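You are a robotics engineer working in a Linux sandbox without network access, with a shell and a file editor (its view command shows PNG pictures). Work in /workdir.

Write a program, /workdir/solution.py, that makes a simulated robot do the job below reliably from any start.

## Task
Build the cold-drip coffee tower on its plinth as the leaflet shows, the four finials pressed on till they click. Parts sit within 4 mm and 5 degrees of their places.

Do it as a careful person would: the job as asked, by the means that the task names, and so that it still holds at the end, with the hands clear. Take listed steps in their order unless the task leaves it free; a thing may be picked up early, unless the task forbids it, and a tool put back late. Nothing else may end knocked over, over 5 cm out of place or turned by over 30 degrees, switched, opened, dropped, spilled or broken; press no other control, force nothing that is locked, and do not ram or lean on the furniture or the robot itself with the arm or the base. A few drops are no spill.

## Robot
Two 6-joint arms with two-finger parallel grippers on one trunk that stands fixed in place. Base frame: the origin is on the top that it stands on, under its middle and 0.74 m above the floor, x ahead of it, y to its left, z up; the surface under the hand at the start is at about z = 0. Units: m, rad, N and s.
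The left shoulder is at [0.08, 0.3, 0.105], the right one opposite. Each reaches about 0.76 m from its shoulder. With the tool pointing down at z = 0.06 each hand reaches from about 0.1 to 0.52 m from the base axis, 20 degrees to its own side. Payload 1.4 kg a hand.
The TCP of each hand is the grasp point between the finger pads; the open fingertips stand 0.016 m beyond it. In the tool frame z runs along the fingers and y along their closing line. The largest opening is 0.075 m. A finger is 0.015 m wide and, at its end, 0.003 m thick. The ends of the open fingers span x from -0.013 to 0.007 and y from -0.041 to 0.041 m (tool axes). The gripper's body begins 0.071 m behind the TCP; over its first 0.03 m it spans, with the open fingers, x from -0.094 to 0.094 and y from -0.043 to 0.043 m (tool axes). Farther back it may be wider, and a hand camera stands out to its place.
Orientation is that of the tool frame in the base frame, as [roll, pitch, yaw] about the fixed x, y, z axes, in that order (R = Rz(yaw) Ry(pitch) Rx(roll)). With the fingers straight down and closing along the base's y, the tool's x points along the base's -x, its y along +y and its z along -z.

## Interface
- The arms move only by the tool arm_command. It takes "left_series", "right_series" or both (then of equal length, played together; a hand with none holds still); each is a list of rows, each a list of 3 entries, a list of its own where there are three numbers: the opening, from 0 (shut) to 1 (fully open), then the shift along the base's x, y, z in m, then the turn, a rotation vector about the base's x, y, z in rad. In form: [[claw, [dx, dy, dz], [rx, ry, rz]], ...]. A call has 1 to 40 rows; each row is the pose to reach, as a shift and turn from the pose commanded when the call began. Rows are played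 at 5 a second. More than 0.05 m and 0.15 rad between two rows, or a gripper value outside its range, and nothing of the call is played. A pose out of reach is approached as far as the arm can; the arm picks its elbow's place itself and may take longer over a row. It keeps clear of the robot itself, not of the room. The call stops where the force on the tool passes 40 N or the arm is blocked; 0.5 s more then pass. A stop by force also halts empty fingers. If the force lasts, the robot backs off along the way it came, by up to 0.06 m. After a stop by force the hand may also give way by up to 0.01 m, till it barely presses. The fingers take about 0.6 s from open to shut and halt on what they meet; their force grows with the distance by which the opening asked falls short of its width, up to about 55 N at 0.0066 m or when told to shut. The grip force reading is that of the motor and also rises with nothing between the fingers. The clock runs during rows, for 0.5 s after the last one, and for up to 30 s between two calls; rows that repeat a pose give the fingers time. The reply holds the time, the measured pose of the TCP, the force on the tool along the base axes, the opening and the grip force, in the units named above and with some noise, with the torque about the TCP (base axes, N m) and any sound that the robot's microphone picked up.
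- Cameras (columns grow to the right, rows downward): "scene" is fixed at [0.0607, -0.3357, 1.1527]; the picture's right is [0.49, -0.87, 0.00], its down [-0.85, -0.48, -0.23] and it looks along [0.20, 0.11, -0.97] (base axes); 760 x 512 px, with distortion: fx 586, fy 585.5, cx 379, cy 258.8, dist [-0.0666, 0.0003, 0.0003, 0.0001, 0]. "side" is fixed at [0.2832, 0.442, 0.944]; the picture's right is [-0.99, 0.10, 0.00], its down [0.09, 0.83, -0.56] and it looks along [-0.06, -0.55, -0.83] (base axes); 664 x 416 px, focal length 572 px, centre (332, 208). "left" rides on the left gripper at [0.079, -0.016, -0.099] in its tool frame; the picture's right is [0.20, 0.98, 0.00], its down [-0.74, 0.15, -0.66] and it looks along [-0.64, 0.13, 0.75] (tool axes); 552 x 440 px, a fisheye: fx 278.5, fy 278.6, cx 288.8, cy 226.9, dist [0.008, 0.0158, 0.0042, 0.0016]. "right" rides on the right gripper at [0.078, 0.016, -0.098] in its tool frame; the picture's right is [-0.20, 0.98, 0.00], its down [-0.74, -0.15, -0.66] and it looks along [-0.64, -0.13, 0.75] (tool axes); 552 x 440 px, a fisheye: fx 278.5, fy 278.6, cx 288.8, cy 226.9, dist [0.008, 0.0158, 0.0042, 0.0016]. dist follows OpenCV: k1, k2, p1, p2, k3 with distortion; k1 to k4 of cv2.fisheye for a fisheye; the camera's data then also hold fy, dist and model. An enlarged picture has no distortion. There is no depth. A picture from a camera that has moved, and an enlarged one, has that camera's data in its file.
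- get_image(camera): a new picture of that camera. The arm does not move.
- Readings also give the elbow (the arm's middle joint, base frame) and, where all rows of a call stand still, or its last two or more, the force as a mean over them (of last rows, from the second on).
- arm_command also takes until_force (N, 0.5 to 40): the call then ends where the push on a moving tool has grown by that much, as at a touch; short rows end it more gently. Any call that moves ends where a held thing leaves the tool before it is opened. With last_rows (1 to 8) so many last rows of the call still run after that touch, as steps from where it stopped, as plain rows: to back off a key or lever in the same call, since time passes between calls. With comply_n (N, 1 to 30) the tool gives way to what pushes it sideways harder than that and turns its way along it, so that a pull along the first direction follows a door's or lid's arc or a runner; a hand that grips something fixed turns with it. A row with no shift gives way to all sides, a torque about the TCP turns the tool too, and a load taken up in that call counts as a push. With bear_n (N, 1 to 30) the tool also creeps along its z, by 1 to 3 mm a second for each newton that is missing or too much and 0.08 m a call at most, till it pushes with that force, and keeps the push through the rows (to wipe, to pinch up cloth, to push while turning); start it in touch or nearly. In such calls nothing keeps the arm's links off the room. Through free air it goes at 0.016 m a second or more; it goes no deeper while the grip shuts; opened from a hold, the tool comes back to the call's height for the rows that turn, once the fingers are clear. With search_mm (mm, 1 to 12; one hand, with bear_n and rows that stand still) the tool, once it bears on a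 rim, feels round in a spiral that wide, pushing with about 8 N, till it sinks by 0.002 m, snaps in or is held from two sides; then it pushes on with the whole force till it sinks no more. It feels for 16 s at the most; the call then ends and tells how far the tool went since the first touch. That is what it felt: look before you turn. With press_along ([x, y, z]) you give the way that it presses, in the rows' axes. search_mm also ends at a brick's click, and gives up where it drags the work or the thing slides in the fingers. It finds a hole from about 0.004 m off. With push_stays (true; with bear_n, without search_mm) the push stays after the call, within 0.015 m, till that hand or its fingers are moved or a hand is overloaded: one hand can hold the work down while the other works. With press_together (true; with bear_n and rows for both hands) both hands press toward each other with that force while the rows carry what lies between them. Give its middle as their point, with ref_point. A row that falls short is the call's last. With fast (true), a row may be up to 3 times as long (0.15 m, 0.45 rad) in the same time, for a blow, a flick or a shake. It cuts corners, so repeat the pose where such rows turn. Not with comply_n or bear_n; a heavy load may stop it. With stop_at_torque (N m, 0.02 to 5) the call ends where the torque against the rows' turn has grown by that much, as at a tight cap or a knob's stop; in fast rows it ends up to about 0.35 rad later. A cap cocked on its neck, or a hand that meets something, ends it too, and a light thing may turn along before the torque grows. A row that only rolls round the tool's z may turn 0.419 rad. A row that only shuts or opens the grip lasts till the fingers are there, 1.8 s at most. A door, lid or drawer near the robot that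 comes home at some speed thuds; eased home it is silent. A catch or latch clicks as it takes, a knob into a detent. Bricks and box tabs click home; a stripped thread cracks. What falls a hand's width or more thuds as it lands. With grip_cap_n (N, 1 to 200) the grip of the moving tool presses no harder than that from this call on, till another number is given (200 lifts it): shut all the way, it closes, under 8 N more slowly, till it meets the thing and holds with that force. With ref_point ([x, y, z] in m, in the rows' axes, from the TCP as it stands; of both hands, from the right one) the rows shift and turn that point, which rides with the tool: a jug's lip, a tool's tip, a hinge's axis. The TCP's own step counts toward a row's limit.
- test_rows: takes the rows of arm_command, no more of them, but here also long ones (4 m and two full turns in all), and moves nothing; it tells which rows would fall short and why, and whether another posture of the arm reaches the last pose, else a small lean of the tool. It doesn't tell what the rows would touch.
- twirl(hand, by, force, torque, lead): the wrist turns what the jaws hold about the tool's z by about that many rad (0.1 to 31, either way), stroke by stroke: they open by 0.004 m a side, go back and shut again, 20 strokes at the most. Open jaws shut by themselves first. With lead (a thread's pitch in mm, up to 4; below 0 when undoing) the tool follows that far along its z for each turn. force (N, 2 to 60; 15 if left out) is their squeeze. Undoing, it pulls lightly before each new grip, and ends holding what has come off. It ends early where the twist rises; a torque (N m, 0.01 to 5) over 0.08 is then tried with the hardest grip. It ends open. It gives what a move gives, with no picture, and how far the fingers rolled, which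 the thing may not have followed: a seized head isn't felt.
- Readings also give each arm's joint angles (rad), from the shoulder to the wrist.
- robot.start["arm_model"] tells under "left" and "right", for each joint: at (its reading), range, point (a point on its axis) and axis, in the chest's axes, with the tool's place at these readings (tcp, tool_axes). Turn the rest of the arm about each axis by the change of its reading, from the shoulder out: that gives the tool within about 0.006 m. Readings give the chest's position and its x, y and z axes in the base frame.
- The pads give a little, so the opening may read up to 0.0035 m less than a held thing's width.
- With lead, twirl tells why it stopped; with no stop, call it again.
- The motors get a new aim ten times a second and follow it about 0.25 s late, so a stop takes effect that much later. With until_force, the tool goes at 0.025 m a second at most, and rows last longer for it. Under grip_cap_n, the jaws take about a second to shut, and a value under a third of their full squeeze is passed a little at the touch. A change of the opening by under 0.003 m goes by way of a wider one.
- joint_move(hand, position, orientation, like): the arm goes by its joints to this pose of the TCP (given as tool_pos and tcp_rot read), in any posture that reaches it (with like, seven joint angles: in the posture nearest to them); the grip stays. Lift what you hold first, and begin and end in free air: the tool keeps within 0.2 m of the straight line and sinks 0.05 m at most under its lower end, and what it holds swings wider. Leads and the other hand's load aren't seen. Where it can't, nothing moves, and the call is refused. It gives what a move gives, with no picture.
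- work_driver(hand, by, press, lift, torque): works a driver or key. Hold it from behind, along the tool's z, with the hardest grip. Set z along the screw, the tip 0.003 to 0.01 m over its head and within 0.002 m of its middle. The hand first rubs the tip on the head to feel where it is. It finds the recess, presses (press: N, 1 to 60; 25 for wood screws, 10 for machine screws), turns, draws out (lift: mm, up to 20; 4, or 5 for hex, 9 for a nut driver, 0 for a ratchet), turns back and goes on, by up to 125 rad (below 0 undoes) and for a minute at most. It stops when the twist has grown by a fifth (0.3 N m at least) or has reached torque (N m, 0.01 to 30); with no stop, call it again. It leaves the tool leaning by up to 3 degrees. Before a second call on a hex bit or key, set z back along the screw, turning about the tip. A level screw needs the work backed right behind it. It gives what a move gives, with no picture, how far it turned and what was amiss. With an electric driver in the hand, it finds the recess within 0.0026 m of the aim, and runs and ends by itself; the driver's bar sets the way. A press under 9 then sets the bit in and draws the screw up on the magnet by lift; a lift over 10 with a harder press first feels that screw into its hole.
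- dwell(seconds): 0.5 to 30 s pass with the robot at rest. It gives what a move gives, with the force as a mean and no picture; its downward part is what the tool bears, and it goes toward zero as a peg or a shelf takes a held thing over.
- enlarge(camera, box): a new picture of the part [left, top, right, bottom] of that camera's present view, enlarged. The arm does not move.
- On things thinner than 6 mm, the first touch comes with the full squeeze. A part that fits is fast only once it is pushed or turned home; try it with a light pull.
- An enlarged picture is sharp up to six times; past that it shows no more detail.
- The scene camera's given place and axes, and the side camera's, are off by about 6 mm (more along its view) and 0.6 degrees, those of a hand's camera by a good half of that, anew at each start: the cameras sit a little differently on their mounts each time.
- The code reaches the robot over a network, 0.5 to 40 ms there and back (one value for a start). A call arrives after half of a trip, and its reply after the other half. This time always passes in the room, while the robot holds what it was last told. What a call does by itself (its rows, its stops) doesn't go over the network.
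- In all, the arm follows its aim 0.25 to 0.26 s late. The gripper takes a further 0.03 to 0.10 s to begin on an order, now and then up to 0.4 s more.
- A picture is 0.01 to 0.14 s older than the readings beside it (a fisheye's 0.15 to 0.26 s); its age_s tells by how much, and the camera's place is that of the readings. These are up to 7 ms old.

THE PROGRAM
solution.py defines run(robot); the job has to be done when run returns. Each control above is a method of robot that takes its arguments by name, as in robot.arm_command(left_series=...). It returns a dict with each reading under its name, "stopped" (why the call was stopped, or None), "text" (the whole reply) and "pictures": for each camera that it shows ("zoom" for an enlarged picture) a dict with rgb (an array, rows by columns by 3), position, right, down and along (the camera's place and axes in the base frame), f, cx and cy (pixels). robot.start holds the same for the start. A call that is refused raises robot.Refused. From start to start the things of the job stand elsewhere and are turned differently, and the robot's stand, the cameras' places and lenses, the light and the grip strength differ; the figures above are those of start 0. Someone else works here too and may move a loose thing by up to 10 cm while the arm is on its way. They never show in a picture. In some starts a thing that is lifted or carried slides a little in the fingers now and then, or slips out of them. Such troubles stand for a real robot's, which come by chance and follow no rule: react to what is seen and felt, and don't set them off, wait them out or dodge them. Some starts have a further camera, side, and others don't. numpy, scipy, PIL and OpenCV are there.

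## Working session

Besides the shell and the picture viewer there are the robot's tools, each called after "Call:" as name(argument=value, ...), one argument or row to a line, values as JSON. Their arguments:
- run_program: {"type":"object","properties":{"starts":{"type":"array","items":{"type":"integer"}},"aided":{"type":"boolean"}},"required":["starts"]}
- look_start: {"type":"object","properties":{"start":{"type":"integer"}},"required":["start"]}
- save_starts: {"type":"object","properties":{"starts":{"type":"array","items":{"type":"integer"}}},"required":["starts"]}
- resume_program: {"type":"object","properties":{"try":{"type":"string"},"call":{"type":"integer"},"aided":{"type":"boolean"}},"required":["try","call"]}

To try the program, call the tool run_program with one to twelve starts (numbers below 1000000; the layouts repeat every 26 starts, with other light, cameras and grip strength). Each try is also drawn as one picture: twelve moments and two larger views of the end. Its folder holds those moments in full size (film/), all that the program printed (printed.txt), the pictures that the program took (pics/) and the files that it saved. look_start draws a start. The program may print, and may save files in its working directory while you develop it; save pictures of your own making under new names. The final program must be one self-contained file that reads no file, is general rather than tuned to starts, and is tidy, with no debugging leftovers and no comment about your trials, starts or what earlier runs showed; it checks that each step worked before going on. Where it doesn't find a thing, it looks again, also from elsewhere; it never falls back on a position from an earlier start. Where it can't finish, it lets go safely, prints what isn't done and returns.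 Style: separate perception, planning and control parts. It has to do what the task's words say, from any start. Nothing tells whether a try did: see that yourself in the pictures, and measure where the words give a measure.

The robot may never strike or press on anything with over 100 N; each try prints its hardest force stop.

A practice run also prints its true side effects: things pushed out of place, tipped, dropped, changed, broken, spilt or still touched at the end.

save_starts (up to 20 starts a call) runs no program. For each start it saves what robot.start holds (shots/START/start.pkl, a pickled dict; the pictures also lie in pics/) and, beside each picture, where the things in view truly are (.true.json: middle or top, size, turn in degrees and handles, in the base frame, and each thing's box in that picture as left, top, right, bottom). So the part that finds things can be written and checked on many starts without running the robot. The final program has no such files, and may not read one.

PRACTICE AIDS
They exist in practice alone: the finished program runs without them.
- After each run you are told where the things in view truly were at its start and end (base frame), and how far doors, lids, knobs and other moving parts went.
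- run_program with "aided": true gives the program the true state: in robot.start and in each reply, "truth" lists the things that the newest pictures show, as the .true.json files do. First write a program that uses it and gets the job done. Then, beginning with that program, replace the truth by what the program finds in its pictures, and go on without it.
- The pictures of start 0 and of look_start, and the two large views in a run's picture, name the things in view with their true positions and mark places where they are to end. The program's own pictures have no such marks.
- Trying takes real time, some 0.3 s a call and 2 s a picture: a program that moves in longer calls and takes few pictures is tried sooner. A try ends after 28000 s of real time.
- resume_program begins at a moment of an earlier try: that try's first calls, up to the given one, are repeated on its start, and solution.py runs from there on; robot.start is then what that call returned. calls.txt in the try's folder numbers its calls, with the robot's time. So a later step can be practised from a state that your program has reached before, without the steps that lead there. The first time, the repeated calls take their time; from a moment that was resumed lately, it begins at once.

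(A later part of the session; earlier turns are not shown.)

```bash
cd /workdir && cat src/30_view.py src/35_build.py src/40_belief.py
```

```text
# ---------------------------------------------------------------- perception: pictures and outline fitting

class View:
    """One picture with its lens. Points are given in the camera's own frame."""

    DIRECTIONS = 12

    def __init__(self, picture):
        self.rgb = np.ascontiguousarray(picture["rgb"], np.uint8)
        self.size = np.array(self.rgb.shape[1::-1])
        self.focal = np.array([picture["f"], picture.get("fy", picture["f"])], float)
        self.centre = np.array([picture["cx"], picture["cy"]], float) - 0.5
        self.model, self.dist = picture.get("model"), picture.get("dist")
        u, _, v = np.linalg.svd(np.array([picture["right"], picture["down"], picture["along"]], float).T)
        self.told_pose = frame(u @ v, picture["position"])
        self.image = cv2.GaussianBlur(np.sqrt(self.rgb.astype(np.float32) / 255 + 0.02), (0, 0), 0.7)
        self._responses = {}

    def project(self, points):
        points = np.atleast_2d(points)
        if self.model == "fisheye":
            radius = np.maximum(np.hypot(points[:, 0], points[:, 1]), 1e-9)
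            angle = np.arctan2(radius, points[:, 2])
            flat = points[:, :2] * (angle * np.polyval(np.r_[self.dist[::-1], 1], angle ** 2) / radius)[:, None]
        else:
            flat = points[:, :2] / np.maximum(points[:, 2:], 1e-3)
            if self.model == "radial":
                k1, k2, p1, p2, k3 = self.dist
                (x, y), r2 = flat.T, np.minimum(np.sum(flat ** 2, axis=1), 3.0)
                flat = flat * np.polyval([k3, k2, k1, 1], r2)[:, None]
                flat += np.c_[2 * p1 * x * y + p2 * (r2 + 2 * x * x), p1 * (r2 + 2 * y * y) + 2 * p2 * x * y]
        return flat * self.focal + self.centre

    def slopes(self, points):
        """How the pixels change with the points: an array of 2 by 3 matrices."""
        pixels = self.project(points)
        return np.stack([self.project(points + d) - pixels for d in np.eye(3) * 1e-5], axis=2) / 1e-5

    def inside(self, pixels, margin=0):
        return np.all((pixels >= margin) & (pixels <= self.size - 1 - margin), axis=-1)

    def sample(self, image, pixels):
        pixels = np.asarray(pixels, np.float32)
        return cv2.remap(image, pixels[..., 0], pixels[..., 1], cv2.INTER_LINEAR, borderMode=cv2.BORDER_REPLICATE)

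    def responses(self, spread):
        """For each edge direction, a map of how near a clear edge of that direction is (0 to 1)."""
        if not self._responses:
            gx, gy = (cv2.Sobel(self.image, cv2.CV_32F, *order, scale=0.125) for order in ((1, 0), (0, 1)))
            xx, xy, yy = (cv2.GaussianBlur(np.sum(a * b, axis=2), (0, 0), 0.6) for a, b in ((gx, gx), (gx, gy), (gy, gy)))
            angle, strength = 0.5 * np.arctan2(2 * xy, xx - yy), np.sqrt(np.hypot(xx - yy, 2 * xy))
            self.noise = max(float(np.median(strength)), 0.001)
            clear = np.clip((strength - 2 * self.noise) / (5 * self.noise + 0.012), 0, 1)
            self._responses[0] = [clear * np.clip(1.3 - 2.6 * np.abs(np.sin(angle - k * np.pi / self.DIRECTIONS)), 0, 1)
                                  for k in range(self.DIRECTIONS)]
        if spread not in self._responses:
            disc = cv2.getStructuringElement(cv2.MORPH_ELLIPSE, (2 * (spread // 2) + 1,) * 2)
            maps = [cv2.GaussianBlur(cv2.dilate(m.astype(np.float32), disc), (0, 0), 0.5 * spread)
                    for m in self._responses[0]]
            self._responses[spread] = np.pad(maps, ((0, 0), (1, 1), (1, 1)))
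        return self._responses[spread]

    def support(self, pixels, normals, spread):
        """Edge response under each outline point; pixels may hold many placings of the outline."""
        direction = np.rint(np.arctan2(normals[:, 1], normals[:, 0]) / np.pi * self.DIRECTIONS).astype(int)
        index = np.clip(pixels + 1.5, 0, self.size + 1).astype(int)
        return self.responses(spread)[direction % self.DIRECTIONS, index[..., 1], index[..., 0]]

    def nearest_edges(self, pixels, normals, reach):
        """Distance along each normal to the likeliest edge within reach, and how clear that edge is."""
        offsets = np.arange(-np.ceil(reach) - 2, np.ceil(reach) + 2.1, 0.5)
        line = pixels[:, None] + offsets[:, None] * normals[:, None]
        along = normals[:, None, ::-1] * [1, -1]
        profile = sum(self.sample(self.image, line + k * along) for k in (-1.5, 0, 1.5)) / 3
        strength = np.linalg.norm(profile[:, 2:] - profile[:, :-2], axis=2)
        before, peak, after = strength[:, :-2], strength[:, 1:-1], strength[:, 2:]
        offsets = offsets[2:-2]
        clear = np.clip((peak - 1.5 * self.noise) / (4 * self.noise + 0.008), 0, 1) * ((peak >= before) & (peak > after))
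        best = np.argmax(clear * np.sqrt(peak) * np.exp(-2 * (offsets / reach) ** 2), axis=1)
        before, peak, after, clear = (x[np.arange(len(best)), best] for x in (before, peak, after, clear))
        return offsets[best] + 0.25 * (before - after) / np.minimum(before - 2 * peak + after, -1e-9), clear


@dataclass
class Outline:
    """The visible edges of a shape in one view, and how they move with a step of the shape's pose."""
    points: np.ndarray
    pixels: np.ndarray
    normals: np.ndarray
    motion: np.ndarray


def outline_of(view, shape, pose, occluders=()):
    """Outline of a shape whose pose is given in the camera's frame, as are those of the solids that may hide it."""
    points, tangents = [], []
    for solid, place in placed(shape, pose):
        p, t, facing = solid.outline(inverse(place)[:3, 3])
        points.append(apply(place, p[facing]))
        tangents.append(t[facing] @ place[:3, :3].T)
    points, tangents = np.concatenate(points), np.concatenate(tangents)
    keep = view.inside(view.project(points), 3) & (points[:, 2] > 0.02)
    for solid, place in placed(shape, pose) + list(occluders):
        back = inverse(place)
        keep[keep] = ~solid.hides(apply(back, points[keep]), back[:3, 3])
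    points, slopes = points[keep], view.slopes(points[keep])
    normals = unit(np.einsum("nij,nj->ni", slopes, tangents[keep]))[:, ::-1] * [1, -1]
    motion = np.concatenate([slopes, np.cross((points - pose[:3, 3])[:, None], slopes)], axis=2)
    return Outline(points, view.project(points), normals, motion)


@dataclass
class Fit:
    """A fitted pose in the camera's frame, what the picture alone tells of it, and the share of edges found."""
    pose: np.ndarray
    information: np.ndarray
    pull: np.ndarray
    quality: float
    points: np.ndarray


def search_pose(view, shape, pose, covariance, occluders=()):
    """The pose within the prior whose outline lies best on the picture's edges, by a narrowing random search."""
    random = np.random.default_rng(0)
    values, vectors = np.linalg.eigh(covariance)
    root = vectors * np.sqrt(np.maximum(values, 1e-14))
    best, scatter, count = np.zeros((1, 6)), np.eye(6), 3000
    for _ in range(6):
        line = outline_of(view, shape, moved(pose, root @ best[0]), occluders)
        if len(line.points) < 12:
            break
        some = random.permutation(len(line.points))[:220]
        motion = (line.motion[some] @ root).astype(np.float32)
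        blur = np.sqrt(np.mean(np.sum((motion @ scatter) ** 2, axis=2)))
        spread = int(2 ** np.clip(np.round(np.log2(max(blur, 1) / 2.5)), 0, 4))
        trials = np.r_[best, best[random.integers(len(best), size=count)] + random.normal(size=(count, 6)) @ scatter.T]
        pixels = line.pixels[some].astype(np.float32) + np.einsum(
            "nij,kj->kni", motion, (trials - best[0]).astype(np.float32), optimize=True)
        scores = view.support(pixels, line.normals[some], spread).mean(axis=1) - 0.002 * np.sum(trials ** 2, axis=1)
        best = trials[np.argsort(-scores)[:40]]
        if blur < 2.0:
            break
        stiffness = np.einsum("nij,nik->jk", motion, motion) / len(motion) / (0.45 * blur) ** 2
        scatter, count = np.linalg.cholesky(np.linalg.inv(stiffness + 1.5 * np.eye(6))), 1500
    return moved(pose, root @ best[0])


def fit_pose(view, shape, pose, covariance, occluders=()):
    """Fits the shape to the picture, given a prior pose and the covariance of a step from it."""
    prior, stiffness = pose, np.linalg.inv(covariance + 1e-12 * np.eye(6))
    view.responses(1)
    pose = search_pose(view, shape, prior, covariance, occluders)
    for reach in (5.0, 4.0, 3.0, 2.0, 2.0):
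        line = outline_of(view, shape, pose, occluders)
        if len(line.points) < 12:
            return Fit(prior, np.zeros((6, 6)), np.zeros(6), 0.0, line.points)
        gaps, clear = view.nearest_edges(line.pixels, line.normals, reach)
        rows, off, step = np.einsum("ni,nij->nj", line.normals, line.motion), step_between(prior, pose), np.zeros(6)
        for _ in range(4):
            weights = clear * np.clip(1 - ((gaps - rows @ step) / reach) ** 2, 0, 1) ** 2
            weights = weights * min(1.0, 120 / max(weights.sum(), 1))
            information, pull = rows.T @ (weights[:, None] * rows), rows.T @ (weights * gaps)
            step = np.linalg.solve(information + stiffness, pull - stiffness @ off)
        pose = moved(pose, step)
    found = (np.abs(gaps - rows @ step) < 1.2) * view.support(line.pixels, line.normals, 1).clip(0, 0.4) / 0.4
    return Fit(pose, information, pull - information @ step, float(found.mean()), line.points)
# ---------------------------------------------------------------- the robot's build

SIDES = {"left": 1, "right": -1}
LOWER = np.array([-2.583, -1.536, 0.035, -1.536, -1.536, -2.06])
UPPER = np.array([2.583, 2.06, 3.054, 1.536, 1.536, 2.06])
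AXES = np.array([(0, 0, 1), (0, 1, 0), (0, 1, 0), (0, 1, 0), (0, 0, -1), (1, 0, 0)], float)
ZEROS = np.array([0, 0, -np.pi / 2, 0, 0, 0])
LINKS = np.array([(0, 0, 0), (0.02, 0, 0), (0, 0, 0.264), (0.245, 0, 0.06), (0.074, 0, 0), (0, 0, 0)])
TOOL = frame([[0, 0, 1], [0, 1, 0], [-1, 0, 0]], (0.1663, 0, -0.044))
MASSES = np.array([0, 1.0, 1.0, 0.45, 0.4, 0.7])
CENTRES = np.array([(0, 0, 0), (0, 0, 0.13), (0.12, 0, 0.055), (0.05, 0, 0.03), (0, 0, 0), (0.07, 0, 0)])
WIDEST = 0.075

FINGER_END = Hull([(7, 0, 16), (-5, 0, 16), (6.3, 2.6, 15.5), (-4.5, 2.6, 15.5),
                   (7.5, 0, -10), (-30, 0, -10), (5, 7.4, -10), (-26, 7.4, -10)])
FINGER_ROOT = Hull([(8.5, -0.3, -8), (-29, -0.3, -8), (6, 7.6, -8), (-26, 7.6, -8),
                    (10, -0.3, -56), (-75, -0.3, -56), (6, 29, -46), (-75, 29, -46), (6, 29, -56)])
PALM = Hull(list(itertools.product((-94, 12), (-50, 50), (-52, -80))))
FINGER_BALLS = [(x, y, z, radius) for z, y, radius, xs in (
    (14, 1.3, 2, (-4, 0.5, 5)), (8, 1.9, 2.6, (-10, -3, 4.5)), (0, 2.6, 3.2, (-18, -11, -3, 4)),
    (-10, 3.7, 4.2, (-26, -16, -6, 3.5)), (-22, 7, 7.5, (-33, -22, -10, 1)), (-34, 10, 10.5, (-45, -31, -16, -2)),
    (-50, 14, 14, (-80, -62, -44, -25, -5))) for x in xs]
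PALM_BALLS = [(x, y, -68, 17) for x in (-80, -55, -30, -4) for y in (-29, 0, 29)] + [
    (-44, 0, -100, 33), (-44, 0, -130, 33), (-44, 0, -166, 36), (-86, 0, -95, 17)]
CAMERA_BALLS = [(87, 16, -108, 19), (62, 12, -110, 10), (42, 9, -112, 10), (22, 6, -114, 10), (2, 3, -116, 10)]
ARM_BALLS = {1: [(0, 0, 130, 42), (0, 0, 200, 42), (0, 0, 264, 50)],
             2: [(60, 0, 55, 42), (125, 0, 60, 38), (185, 0, 60, 38), (245, 0, 60, 42)],
             3: [(40, 0, 45, 36), (74, 0, 50, 40)]}


def shoulder(hand):
    return np.array([0.06, 0.3 * SIDES[hand], 0.105])


def told_pose(reply, hand):
    return frame(Rotation.from_euler("xyz", reply[hand + "_tcp_rot"]).as_matrix(), reply[hand + "_tool_pos"])


def link_frames(hand, joints, errors=np.zeros((6, 6))):
    """The frames of the six links and of the tool, for any array of postures."""
    angles = (np.asarray(joints) + ZEROS)[..., None, None]
    chain = [frame(pos=shoulder(hand))]
    for j, axis in enumerate(AXES):
        joint = np.zeros(angles.shape[:-3] + (4, 4)) + np.eye(4)
        angle, cross = angles[..., j, :, :], skew(axis)
        joint[..., :3, :3] += np.sin(angle) * cross + (1 - np.cos(angle)) * (cross @ cross)
        chain.append(chain[-1] @ moved(frame(pos=LINKS[j]), errors[j]) @ joint)
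    return np.stack(chain[1:] + [chain[-1] @ TOOL], axis=-3)


def tool_pose(hand, joints):
    return link_frames(hand, joints)[..., 6, :, :]


def joints_for(hand, poses):
    """The elbow-up posture for any array of tool poses; NaN where the arm is too short."""
    wrist = poses @ inverse(TOOL)
    x, y, z = np.moveaxis(wrist[..., :3, 3] - shoulder(hand), -1, 0)
    swing = np.arctan2(y, x)
    c, s = np.cos(swing)[..., None], np.sin(swing)[..., None]
    ahead, aside, up = (c * wrist[..., 0, :3] + s * wrist[..., 1, :3], c * wrist[..., 1, :3] - s * wrist[..., 0, :3],
                        wrist[..., 2, :3])
    pitch = np.arctan2(-up[..., 0], ahead[..., 0])
    out, rise = np.hypot(x, y) - LINKS[1, 0] - LINKS[4, 0] * np.cos(pitch), z + LINKS[4, 0] * np.sin(pitch)
    upper, fore = np.linalg.norm(LINKS[2:4], axis=1)
    with np.errstate(invalid="ignore"):
        bend = np.arccos((out ** 2 + rise ** 2 - upper ** 2 - fore ** 2) / (2 * upper * fore))
    lean = np.arctan2(out, rise) - np.arctan2(fore * np.sin(bend), upper + fore * np.cos(bend))
    elbow = bend + np.arctan2(LINKS[3, 2], LINKS[3, 0])
    return np.stack([swing, lean, elbow, pitch - lean - elbow + np.pi / 2, -np.arcsin(np.clip(aside[..., 0], -1, 1)),
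                     np.arctan2(-aside[..., 2], aside[..., 1])], axis=-1)


def joint_margin(joints):
    return np.nan_to_num(np.minimum(joints - LOWER, UPPER - joints).min(axis=-1), nan=-1)


def joint_slopes(frames, point):
    """The step at a point on the hand for a unit turn of each joint, in columns."""
    axes = np.einsum("jab,jb->ja", frames[:6, :3, :3], AXES)
    return np.r_[np.cross(axes, point - frames[:6, :3, 3]).T, axes.T]


def gravity_torques(frames):
    centres = np.einsum("jab,jb->ja", frames[:6, :3, :3], CENTRES) + frames[:6, :3, 3]
    return -9.81 * sum(MASSES[k] * joint_slopes(frames, centres[k])[2] * (np.arange(6) <= k) for k in range(6))


def finger_shape(solid, opening):
    return [(solid, np.diag([1.0, side, 1, 1]) @ shift(0, opening / 2, 0)) for side in (1, -1)]


def hand_shape(opening):
    return finger_shape(FINGER_END, opening) + finger_shape(FINGER_ROOT, opening) + shape_of(PALM)


def hand_balls(hand, opening):
    """Balls (x, y, z, radius) that cover the hand, in the tool's frame."""
    finger = np.array(FINGER_BALLS, float) + [0, opening * 500, 0, 0]
    camera = np.array(CAMERA_BALLS) * [1, -SIDES[hand], 1, 1]
    return np.r_[finger, finger * [1, -1, 1, 1], PALM_BALLS, camera] / 1000


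def robot_balls(frames, on_tool):
    """Centres and radii of balls that cover the arm and what rides on the tool, for any array of link frames."""
    groups = [(6, on_tool)] + [(link, np.array(balls) / 1000) for link, balls in ARM_BALLS.items()]
    centres = [balls[:, :3] @ np.swapaxes(frames[..., k, :3, :3], -1, -2) + frames[..., k, None, :3, 3]
               for k, balls in groups]
    return np.concatenate(centres, axis=-2), np.concatenate([balls[:, 3] for _, balls in groups])
# ---------------------------------------------------------------- perception: one joint estimate of robot and things

class Belief:
    """A Kalman filter over the errors of its members. Links are pairs of a member and a Jacobian."""

    def __init__(self):
        self.covariance, self.members = np.zeros((0, 0)), []

    def enrol(self, member, covariance):
        member.index = len(self.covariance) + np.arange(len(covariance))
        self.covariance = block_diag(self.covariance, covariance)
        self.members.append(member)

    def _rows(self, links):
        rows = np.zeros((6, len(self.covariance)))
        for member, slopes in links:
            rows[:, member.index] += slopes
        return rows

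    def spread(self, links):
        rows = self._rows(links)
        return rows @ self.covariance @ rows.T

    def rebase(self, index, links, noise):
        """From now on the six errors at index are those that the links give, plus fresh noise."""
        rows = self._rows(links)
        cross = rows @ self.covariance
        self.covariance[index, :], self.covariance[:, index] = cross, cross.T
        self.covariance[np.ix_(index, index)] = cross @ rows.T + noise

    def observe(self, links, information, pull):
        rows = self._rows(links)
        cross = self.covariance @ rows.T
        gain = cross @ np.linalg.inv(np.eye(6) + information @ rows @ cross)
        self.covariance -= gain @ information @ cross.T
        self.covariance = (self.covariance + self.covariance.T) / 2
        for member in self.members:
            member.nudge(gain[member.index] @ pull)


class Body:
    """A thing with its pose: in the base frame, or in the frame of the camera of the hand that holds it."""

    def __init__(self, belief, kind, pose, covariance):
        self.kind, self.pose, self.holder, self.peg, self.seated = kind, pose, None, None, False
        belief.enrol(self, covariance)

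    def nudge(self, step):
        self.pose = moved(self.pose, step)


class FixedCamera:
    def __init__(self, belief, name, view):
        self.name, self.lens, self.pose = name, view, view.told_pose
        belief.enrol(self, variances([0.007] * 3, [0.01] * 3))

    def nudge(self, step):
        self.pose = moved(self.pose, step)

    def locate(self, view=None):
        return self.pose, np.eye(6)


class HandCamera:
    """The camera on a hand, with the arm's errors that set its true place apart from the one that is read.

    The errors are: each link's frame, each joint's give under gravity, its play to the side of the load and
    to the side of its last motion, the camera's mount, and a rest that fades as the arm moves.
    """
    FRAMES, GIVE, PLAY, LAG, MOUNT, REST = (slice(a, b) for a, b in itertools.pairwise((0, 36, 42, 48, 54, 60, 66)))
    REST_SPREAD = variances([0.0008] * 3, [0.004] * 3)

    def __init__(self, belief, hand, view, told_tool):
        self.belief, self.name, self.lens = belief, hand, view
        self.told_mount = inverse(told_tool) @ view.told_pose
        self.errors, self.joints, self.way, self.opening = np.zeros(66), joints_for(hand, told_tool), np.zeros(6), WIDEST
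        frames = np.c_[np.full((6, 3), 0.0015), 0.006 + 0.035 * np.abs(AXES)]
        frames[0] = 0.006, 0.006, 0.004, 0.013, 0.013, 0.04
        belief.enrol(self, block_diag(variances(frames.ravel(), [0, 0.003, 0.003, 0.015, 0.015, 0.015], [0.005] * 6,
                                                [0.0025] + [0.001] * 5, [0.003] * 3, [0.007] * 3), self.REST_SPREAD))

    def nudge(self, step):
        self.errors += step

    def track(self, joints, opening):
        """Takes in a new reading."""
        change = joints - self.joints
        self.way = np.clip(self.way + change / 0.003, -1, 1)
        self.joints, self.opening = joints, opening
        self.loosen(np.linalg.norm(change))

    def loosen(self, travel, scale=1.0):
        kept = np.exp(-travel / 0.8)
        slopes = np.eye(66)[self.REST] * kept
        self.errors[self.REST] *= kept
        self.belief.rebase(self.index[self.REST], [(self, slopes)], (1 - kept ** 2) * scale ** 2 * self.REST_SPREAD)

    @property
    def mount(self):
        return moved(self.told_mount, self.errors[self.MOUNT])

    def _loads(self, joints):
        torques = gravity_torques(link_frames(self.name, joints))
        return np.array([torques, np.tanh(torques / 0.05), self.way])

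    def _frames(self, joints):
        give = np.sum(self._loads(joints) * self.errors[self.GIVE.start:self.LAG.stop].reshape(3, 6), axis=0)
        return link_frames(self.name, joints + give, self.errors[self.FRAMES].reshape(6, 6))

    def tool(self, joints=None):
        """The true pose of the tool at these readings."""
        return moved(self._frames(self.joints if joints is None else joints)[6], self.errors[self.REST])

    def shape(self):
        """The hand and the arm in the base frame, as they hide things from other cameras."""
        body = hand_balls(self.name, self.opening)[2 * len(FINGER_BALLS):]
        arm = Balls(*robot_balls(self._frames(self.joints), body + [0, 0, 0, 0.004]))
        return placed(hand_shape(self.opening), self.tool()) + shape_of(arm)

    def readings_for(self, pose):
        """The joint readings at which the tool truly has this pose."""
        aim = joints = joints_for(self.name, pose)
        for _ in range(4):
            if np.all(np.isfinite(joints)):
                joints = joints + aim - joints_for(self.name, self.tool(joints))
        return joints

    def locate(self, view=None):
        """The camera's pose, at the view's readings if one is given, and how it moves with the errors."""
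        joints = self.joints if view is None else joints_for(self.name, view.told_pose @ inverse(self.told_mount))
        frames, tool = self._frames(joints), self.tool(joints)
        pose = tool @ self.mount
        parents = [np.eye(3)] + list(frames[:5, :3, :3])
        columns = [carried(pose[:3, 3] - frames[j, :3, 3]) @ block_diag(parents[j], parents[j]) for j in range(6)]
        columns += [joint_slopes(frames, pose[:3, 3]) * load for load in self._loads(joints)]
        columns += [block_diag(tool[:3, :3], tool[:3, :3]), carried(pose[:3, 3] - tool[:3, 3])]
        return pose, np.concatenate(columns, axis=1)
```

```bash
cd /workdir && cat src/42_spot.py src/44_world.py src/46_find.py
```

```text
# ---------------------------------------------------------------- perception: spotting things on the table by colour

def ramp(x, low, high):
    return np.clip((x - low) / (high - low), 0, 1).astype(np.float32)


class TopView:
    """A picture laid out flat on the table, with each spot's likeness to the colours of the kit."""
    CELL = 0.003
    GRID = np.stack(np.meshgrid(np.arange(-0.3, 0.85, CELL), np.arange(-0.95, 0.8, CELL), indexing="ij"), axis=-1)

    def __init__(self, view, camera_pose):
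        self.view, self.camera_pose = view, camera_pose
        self.logs = np.log(cv2.GaussianBlur(view.rgb, (0, 0), 0.7).astype(np.float32) + 8)
        x, y = np.moveaxis(self.GRID, -1, 0)
        colours, self.seen = self._laid_out(0.0)
        middle = colours[self.seen & (x > 0.05) & (x < 0.5) & (np.abs(y + 0.1) < 0.5)]
        self.table = np.median(middle[middle[:, 0] >= np.median(middle[:, 0]) - 0.2], axis=0) if len(middle) else 0.0

    def _laid_out(self, height, grid=GRID):
        points = np.concatenate([grid, np.full(grid.shape[:2] + (1,), height)], axis=2)
        points = apply(inverse(self.camera_pose), points)
        pixels = self.view.project(points.reshape(-1, 3)).reshape(grid.shape)
        return self.view.sample(self.logs, pixels), self.view.inside(pixels) & (points[..., 2] > 0.02)

    def likeness(self, height, grid=GRID):
        colours, seen = self._laid_out(height, grid)
        red, light, blue = np.moveaxis(colours - self.table, -1, 0)
        warm, yellow = red - light, light - blue
        maps = {"table": ramp(-np.abs(warm), -0.07, -0.04) * ramp(-np.abs(yellow - 0.02), -0.12, -0.07) * ramp(light, -0.6, -0.4),
                "dark wood": ramp(warm, 0.0, 0.06) * ramp(-light, 0.12, 0.3) * ramp(-yellow, -0.4, -0.25),
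                "light wood": ramp(warm, 0.05, 0.12) * ramp(yellow, 0.03, 0.12),
                "brass": ramp(yellow, 0.25, 0.6) * ramp(-warm, -0.55, -0.4),
                "glass": ramp(-warm, 0.01, 0.05) * ramp(-light, 0.05, 0.2) * ramp(light, -1.5, -1.1),
                "white": ramp(-yellow, 0.03, 0.08) * ramp(light, -0.15, 0.0)}
        return {name: likeness * seen for name, likeness in maps.items()}

    def lacks(self, kind, pose):
        """Whether the table shows where a thing should stand."""
        colour, height, half_x, half_y, radius = kind.patch
        points = apply(pose, circle(16) * (np.array([half_x, half_y, 0]) + 0.6 * radius) / 1000)
        maps = self.likeness(pose[2, 3] + height / 1000, points[None, :, :2])
        return maps["table"].mean() > max(0.5, maps[colour].mean())

    def shadow_of(self, clouds):
        """The spots of the table that the hulls of these clouds of points hide from the camera."""
        eye, mask = self.camera_pose[:3, 3], np.zeros(self.GRID.shape[:2], np.uint8)
        for points in clouds:
            flat = eye + (points - eye) * eye[2] / np.maximum(eye[2] - points[:, 2:], 0.05)
            cells = np.int32((flat[:, :2] - self.GRID[0, 0]) / self.CELL)[:, ::-1]
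            cv2.fillConvexPoly(mask, cv2.convexHull(np.ascontiguousarray(cells)), 1)
        return cv2.dilate(mask, np.ones((7, 7))) > 0

    def spots(self, kind, count):
        """The likeliest poses of a thing that stands on the table: its colour within its footprint, table around."""
        colour, height, half_x, half_y, radius = kind.patch
        maps, half = self.likeness(height / 1000), np.array([half_x, half_y]) / 1000
        reach = int((np.hypot(*half) + radius / 1000 + 0.03) / self.CELL)
        offsets = np.stack(np.mgrid[-reach:reach + 1, -reach:reach + 1], axis=-1) * self.CELL
        yaws, scores = np.arange(0, np.pi, np.pi / 30 if half_x else np.pi), []
        for yaw in yaws:
            gap = np.linalg.norm(np.maximum(np.abs(offsets @ rot_z(yaw)[:2, :2]) - half, 0), axis=2) - radius / 1000
            inner, outer = (np.float32(m / m.sum()) for m in (gap <= 0, (gap > 0.008) & (gap < 0.022)))
            scores.append(cv2.filter2D(maps[colour], -1, inner - 0.6 * outer)
                          * (0.25 + 0.75 * cv2.filter2D(maps["table"], -1, outer)))
        best, turned, found = np.max(scores, axis=0), np.argmax(scores, axis=0), []
        while len(found) < count and best.max() > 0.13:
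            cell = np.unravel_index(best.argmax(), best.shape)
            found.append((float(best[cell]), frame(rot_z(yaws[turned[cell]]), np.r_[self.GRID[cell], 0])))
            best[np.linalg.norm(self.GRID - self.GRID[cell], axis=2) < max(1.2 * kind.radius, 0.018)] = 0
        return found
# ---------------------------------------------------------------- perception: keeping track of the things

FEWEST_POINTS = 30
NO_UPSET = np.zeros((6, 6))


def on_table(slide, twist=0.0):
    """Covariance of the pose of a thing that stands flat."""
    return variances([slide, slide, 0.0002, 0.001, 0.001, twist])


def standing(slide):
    """Covariance of the pose of a part relative to its seat."""
    return variances([slide, slide, 0.0003, 0.005, 0.005, 0.0])


class World:
    """The cameras and the things, and the ways to learn about them from pictures."""
    SHAPE_ERROR = 0.0002

    def __init__(self, robot):
        self.robot, self.belief, self.bodies, self.clutter = robot, Belief(), [], []
        views = {name: View(picture) for name, picture in robot.start["pictures"].items()}
        self.hands = {hand: HandCamera(self.belief, hand, views[hand], told_pose(robot.start, hand)) for hand in SIDES}
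        self.fixed = [FixedCamera(self.belief, name, views[name]) for name in ("scene", "side") if name in views]

    def of_kind(self, kind):
        return [body for body in self.bodies if body.kind is kind]

    def obstacles(self, *skipped):
        return [(body.pose, body.kind.blocks) for body in self.bodies
                if body not in skipped and not body.holder] + self.clutter

    def add(self, kind, pose, covariance):
        self.bodies.append(Body(self.belief, kind, pose, covariance))
        return self.bodies[-1]

    def forget(self, *bodies):
        self.bodies = [body for body in self.bodies if body not in bodies]

    def rest_on(self, body, support, pose, covariance):
        """Takes the body to stand at this pose, which is known relative to its support."""
        body.pose, body.holder = pose, None
        self.belief.rebase(body.index, [(support, carried(pose[:3, 3] - support.pose[:3, 3]))], covariance)

    def doubt(self, body, covariance):
        self.belief.rebase(body.index, [(body, np.eye(6))], covariance)

    def take(self, body, camera):
        body.pose, links = self.sighting(camera, body)
        body.holder, body.peg = camera, None
        self.belief.rebase(body.index, links, np.zeros((6, 6)))

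    def leave(self, body):
        body.pose, links = self.placing(body)
        body.holder = None
        self.belief.rebase(body.index, links, np.zeros((6, 6)))

    def placing(self, body):
        """The body's pose in the base frame, and the links that this depends on."""
        if not body.holder:
            return body.pose, [(body, np.eye(6))]
        eye, slopes = body.holder.locate()
        pose, rot = eye @ body.pose, eye[:3, :3]
        return pose, [(body, block_diag(rot, rot)), (body.holder, carried(pose[:3, 3] - eye[:3, 3]) @ slopes)]

    def sighting(self, camera, body, view=None):
        """The body's pose in the camera's frame, and the links that this depends on."""
        if body.holder is camera:
            return body.pose, [(body, np.eye(6))]
        (pose, links), (eye, slopes) = self.placing(body), camera.locate(view)
        back = block_diag(eye[:3, :3].T, eye[:3, :3].T)
        links = links + [(camera, -carried(pose[:3, 3] - eye[:3, 3]) @ slopes)]
        return inverse(eye) @ pose, [(member, back @ part) for member, part in links]

    def picture(self, camera):
        return View(self.robot.get_image(camera=camera.name)["pictures"][camera.name])

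    def zoom(self, camera, points, margin):
        """An enlarged picture round points given in the camera's frame, or None if they are out of view."""
        lens = camera.lens
        pixels = lens.project(points)[points[:, 2] > 0.02]
        if not lens.inside(np.r_[pixels, pixels.mean(axis=0, keepdims=True)] if len(pixels) else pixels, 10).any():
            return None
        margin = margin * lens.focal[0] / np.linalg.norm(points.mean(axis=0))
        low, high = np.maximum(pixels.min(axis=0) - margin, 0), np.minimum(pixels.max(axis=0) + margin, lens.size)
        size = lens.size * np.clip(((high - low) / lens.size).max(), 1 / 6, 1)
        if size[0] > 0.6 * lens.size[0]:
            return self.picture(camera)
        corner = np.clip((low + high - size) / 2, 0, lens.size - size)
        box = np.r_[corner, corner + size].astype(int).tolist()
        return View(self.robot.enlarge(camera=camera.name, box=box)["pictures"]["zoom"])

    def occluders(self, camera, view, kind, pose, skipped=None):
        """The solids, in the camera's frame, that may hide a thing at this pose."""
        back, middle = inverse(camera.locate(view)[0]), apply(pose, kind.height / 2 * UP)
        solids = [solid for hand in self.hands.values() if hand is not camera for solid in placed(hand.shape(), back)]
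        if camera.name in SIDES:
            solids += placed(hand_shape(camera.opening), inverse(camera.mount))
        for body in self.bodies:
            other = body.pose if body.holder is camera else back @ self.placing(body)[0]
            centre = apply(other, body.kind.height / 2 * UP)
            reach = sum(np.hypot(k.radius, k.height / 2) / np.linalg.norm(c)
                        for k, c in ((kind, middle), (body.kind, centre)))
            if body is not skipped and np.linalg.norm(unit(centre) - unit(middle)) < 1.2 * reach:
                solids += placed(body.kind.shape, other)
        return solids

    def absorb(self, fit, prior, links):
        """Takes in a fit, no further than the shapes are known: least of all in depth and for small outlines."""
        middle = fit.points.mean(axis=0)
        extent, ray = 2 * np.sqrt(np.mean(np.sum((fit.points - middle) ** 2, axis=1))), unit(middle)
        floor = block_diag(np.eye(3) + np.outer(ray, ray) * (middle @ middle) / extent ** 2, np.eye(3) * 2 / extent ** 2)
        lever = carried(fit.pose[:3, 3] - middle)
        damping = np.linalg.inv(np.eye(6) + fit.information @ lever @ floor @ lever.T * self.SHAPE_ERROR ** 2)
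        pull = fit.information @ step_between(prior, fit.pose) + fit.pull
        self.belief.observe(links, damping @ fit.information, damping @ pull)

    def measure(self, camera, view, body, upset):
        """Takes in what a picture shows of a body, and tells whether it was found.

        upset is the covariance of a sudden shift that the body may have had; it is assumed if it fits clearly better.
        """
        kind, (prior, links) = body.kind, self.sighting(camera, body, view)
        axis, slopes = prior[:3, 2] * kind.round, links[0][1]
        least = block_diag(np.eye(3) * 0.0004 ** 2, (np.eye(3) - np.outer(axis, axis)) * 0.004 ** 2)
        spread, occluders = 2 * self.belief.spread(links) + least, self.occluders(camera, view, kind, prior, body)
        fit = fit_pose(view, kind.shape, prior, spread, occluders)
        if upset.any() and fit.quality < 0.9:
            other = fit_pose(view, kind.shape, prior, spread + slopes @ upset @ slopes.T, occluders)
            if other.quality > max(fit.quality + 0.06, kind.least_fit + 0.05) and len(other.points) >= FEWEST_POINTS:
                note('  upset', camera.name, kind.name, '%.2f %.2f' % (fit.quality, other.quality), (step_between(prior, other.pose) * 1000).round(1))
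                self.doubt(body, upset)
                fit = other
        note_fit(self, camera, view, body, fit, prior)
        found = fit.quality > kind.least_fit and len(fit.points) >= FEWEST_POINTS
        if found:
            self.absorb(fit, prior, links)
        return found

    def in_sight(self, camera, body):
        pose = self.sighting(camera, body)[0]
        occluders = self.occluders(camera, None, body.kind, pose, body)
        return len(outline_of(camera.lens, body.kind.shape, pose, occluders).points) >= FEWEST_POINTS

    def look(self, camera, *bodies, upset=NO_UPSET):
        """Measures bodies in one picture and returns those that were found. The last one may have had an upset."""
        shown = [body for body in bodies if self.in_sight(camera, body)]
        if not shown:
            return []
        sightings = [self.sighting(camera, body) for body in shown]
        points = [apply(pose, corners_of(body.kind.blocks)) for body, (pose, _) in zip(shown, sightings)]
        doubt = max(np.linalg.eigvalsh(self.belief.spread(links)[:3, :3]).max() for _, links in sightings)
        margin = 0.003 + 2.5 * np.sqrt(doubt) + 1.5 * np.sqrt(upset.diagonal()[:3].max())
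        view = self.zoom(camera, np.concatenate(points), margin)
        return [body for body in shown if view and self.measure(camera, view, body, upset * (body is bodies[-1]))]

    def compare(self, cameras, body, guides, upset=NO_UPSET):
        """Measures a body together with the things that it is to fit, by the first camera that shows them."""
        for camera in cameras:
            if camera.name in SIDES:
                camera.loosen(0.02)
            if self.in_sight(camera, body):
                found = self.look(camera, *guides, body, upset=upset)
                if body in found and len(found) > 1:
                    return True
        return False

    def measure_fingers(self, camera):
        """Finds where the camera sits on its hand from the fingertips that it sees."""
        prior, shape = inverse(camera.mount), finger_shape(FINGER_END, camera.opening)
        tips = apply(prior, [(0, y * (camera.opening / 2 + 0.006), z) for y in (-1, 1) for z in (-0.008, 0.018)])
        view = self.zoom(camera, tips, 0.01)
        slopes = -block_diag(prior[:3, :3], prior[:3, :3]) @ carried(-camera.mount[:3, 3])
        links = [(camera, slopes @ np.eye(len(camera.errors))[camera.MOUNT])]
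        spread = 2 * self.belief.spread(links) + variances([0.0004] * 3, [0.002] * 3)
        fit = fit_pose(view, shape, prior, spread, placed(finger_shape(FINGER_ROOT, camera.opening), prior))
        if fit.quality > 0.7:
            self.absorb(fit, prior, links)
        return fit.quality > 0.7
# ---------------------------------------------------------------- perception: finding what is missing

class Finder:
    """Finds the kit's things in wide pictures, and maps the bare table and whatever else stands on it."""

    def __init__(self, world):
        self.world, self.pegs, self.stale = world, ON_RACK, True
        self.bare, self.covered = np.zeros((2,) + TopView.GRID.shape[:2], bool)

    def missing(self):
        return {kind: count - len(self.world.of_kind(kind)) for kind, count in STOCK.items()
                if len(self.world.of_kind(kind)) < count}

    def scan(self, camera, least_quality):
        view = self.world.picture(camera)
        top, self.stale = TopView(view, camera.locate(view)[0]), False
        for kind in STOCK:
            for _, pose in top.spots(kind, STOCK[kind] + 5) if kind in self.missing() else ():
                if kind in self.missing() and not self._taken(kind, pose):
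                    self._try(camera, kind, pose, least_quality)
            if self.world.of_kind(PLINTH) and not self.world.of_kind(LEAFLET) and camera.name not in SIDES:
                self._add_leaflet(camera, view)
        if camera.name not in SIDES:
            self._map(top)

    def _taken(self, kind, pose):
        points = apply(pose, [(0, 0, 0.005), (0, 0, kind.height / 2)])
        return any(block_distances(points, [(body.pose, body.kind.blocks * [1, 1, 1, 0, 1, 1])]).min() < 0.003
                   for body in self.world.bodies if not body.holder)

    def _try(self, camera, kind, pose, least_quality):
        """Looks closely at a spot and, if a missing thing of this colour stands there, adds it."""
        world = self.world
        view = world.zoom(camera, apply(inverse(camera.locate()[0]) @ pose, corners_of(kind.blocks)), 0.025 if kind is RACK else 0.015)
        if view is None:
            return
        back, fits = inverse(camera.locate(view)[0]), []
        axes = block_diag(back[:3, :3], back[:3, :3])
        for rival in (CARAFE, CYLINDER, FLASK) if kind.patch[0] == "glass" else (kind,):
            shape = rival.shape + [solid for rider, at in self.pegs * (kind is RACK) for solid in placed(rider.shape, at)]
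            spread = axes @ variances([0.006, 0.006, 0.005, 0.008, 0.008, 0 if kind.round else 0.05]) @ axes.T
            for prior in (back @ pose, back @ pose @ spin(np.pi))[:1 + (kind is RACK)]:
                fit = fit_pose(view, shape, prior, spread, world.occluders(camera, view, rival, prior))
                if len(fit.points) > 0.5 * len(outline_of(view, shape, prior).points):
                    fits.append((fit, rival))
        fit, kind = max(fits, key=lambda pair: pair[0].quality, default=(None, None))
        if kind in self.missing() and fit.quality > least_quality + 0.08 * (kind is FINIAL):
            found = inverse(back) @ fit.pose
            body = world.add(kind, frame(rot_z(yaw_of(found)), found[:3, 3] * [1, 1, 0]), on_table(0.03, 0.1 * (not kind.round)))
            world.absorb(fit, *world.sighting(camera, body, view))
            for rod_kind, peg in self.pegs * (kind is RACK):
                rod = world.add(rod_kind, peg, np.eye(6))
                world.rest_on(rod, body, body.pose @ peg, standing(0.0005))
                rod.peg = peg

    def lose(self, body):
        """Forgets a thing that is not where it was, and with the rack all that stood on it."""
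        rods = [rod for rod in self.world.bodies if rod.peg is not None and body.kind is RACK]
        if body.kind is RACK:
            self.pegs = [(rod.kind, rod.peg) for rod in rods]
        self.world.forget(body, *rods)
        self.stale = True

    def take_stock(self, camera):
        """Loses the things whose places on the table a new picture shows to be empty."""
        world = self.world
        top = TopView(world.picture(camera), camera.locate()[0])
        for body in [body for body in world.bodies if body.kind.patch and not body.seated and not body.holder]:
            if top.lacks(body.kind, body.pose) and world.in_sight(camera, body):
                if not world.look(camera, body, upset=on_table(0.01, 0.1 * (not body.kind.round))):
                    note('  vanished', body.kind.name)
                    self.lose(body)

    def _add_leaflet(self, camera, view):
        """The leaflet leans behind the plinth, on the side away from the robot."""
        plinth, back = self.world.of_kind(PLINTH)[0].pose, inverse(camera.locate(view)[0])
        pose = plinth @ spin(np.copysign(np.pi / 2, plinth[:2, 1] @ plinth[:2, 3])) @ frame(rot_y(LEAFLET_LEAN), (0.26, 0, 0))
        axes, pose = block_diag(back[:3, :3], back[:3, :3]), back @ pose
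        for slide, twist in ((0.04, 0.1), (0.01, 0.02)):
            spread = axes @ variances([slide, slide, 0.004, 0.005, 0.005, twist]) @ axes.T
            fit = fit_pose(view, LEAFLET.shape, pose, spread)
            pose = fit.pose
        if fit.quality > 0.6:
            self.world.add(LEAFLET, inverse(back) @ pose, on_table(0.005, 0.01))

    def _map(self, top):
        """Notes where the table is bare, and where something covers it that is neither the robot nor a known thing."""
        world = self.world
        things = [apply(pose, corners_of(blocks)) for pose, blocks in STAND] + [
            apply(world.placing(body)[0], corners_of(body.kind.blocks)) for body in world.bodies]
        arms = [centre + circle(8) * (radius + 0.02) for camera in world.hands.values() for centre, radius in zip(
            *robot_balls(link_frames(camera.name, camera.joints), hand_balls(camera.name, camera.opening)))]
        bare, clear_view = cv2.blur(top.likeness(0.0)["table"], (2, 2)) > 0.5, top.seen & ~top.shadow_of(arms)
        self.bare = bare | self.bare & ~clear_view
        self.covered = (self.covered | clear_view) & ~self.bare & ~top.shadow_of(things)
        other = self.covered.astype(np.uint8)
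        beyond = cv2.morphologyEx(other | ~top.seen, cv2.MORPH_OPEN, cv2.getStructuringElement(cv2.MORPH_ELLIPSE, (45, 45)))
        depth = cv2.distanceTransform(other, cv2.DIST_L2, 5) * top.CELL * (cv2.dilate(beyond, np.ones((9, 9))) == 0)
        depth *= np.min([np.linalg.norm(top.GRID - shoulder(hand)[:2], axis=2) for hand in SIDES], axis=0) < 0.7
        world.clutter = []
        while depth.max() > 0.008 and len(world.clutter) < 40:
            cell = np.unravel_index(depth.argmax(), depth.shape)
            radius = depth[cell]
            world.clutter.append((shift(*top.GRID[cell], 0), np.array([drum(radius + 0.004, 0, 0.02 + 2 * radius)])))
            depth[np.linalg.norm(top.GRID - top.GRID[cell], axis=2) < 1.2 * radius + 0.006] = 0
```

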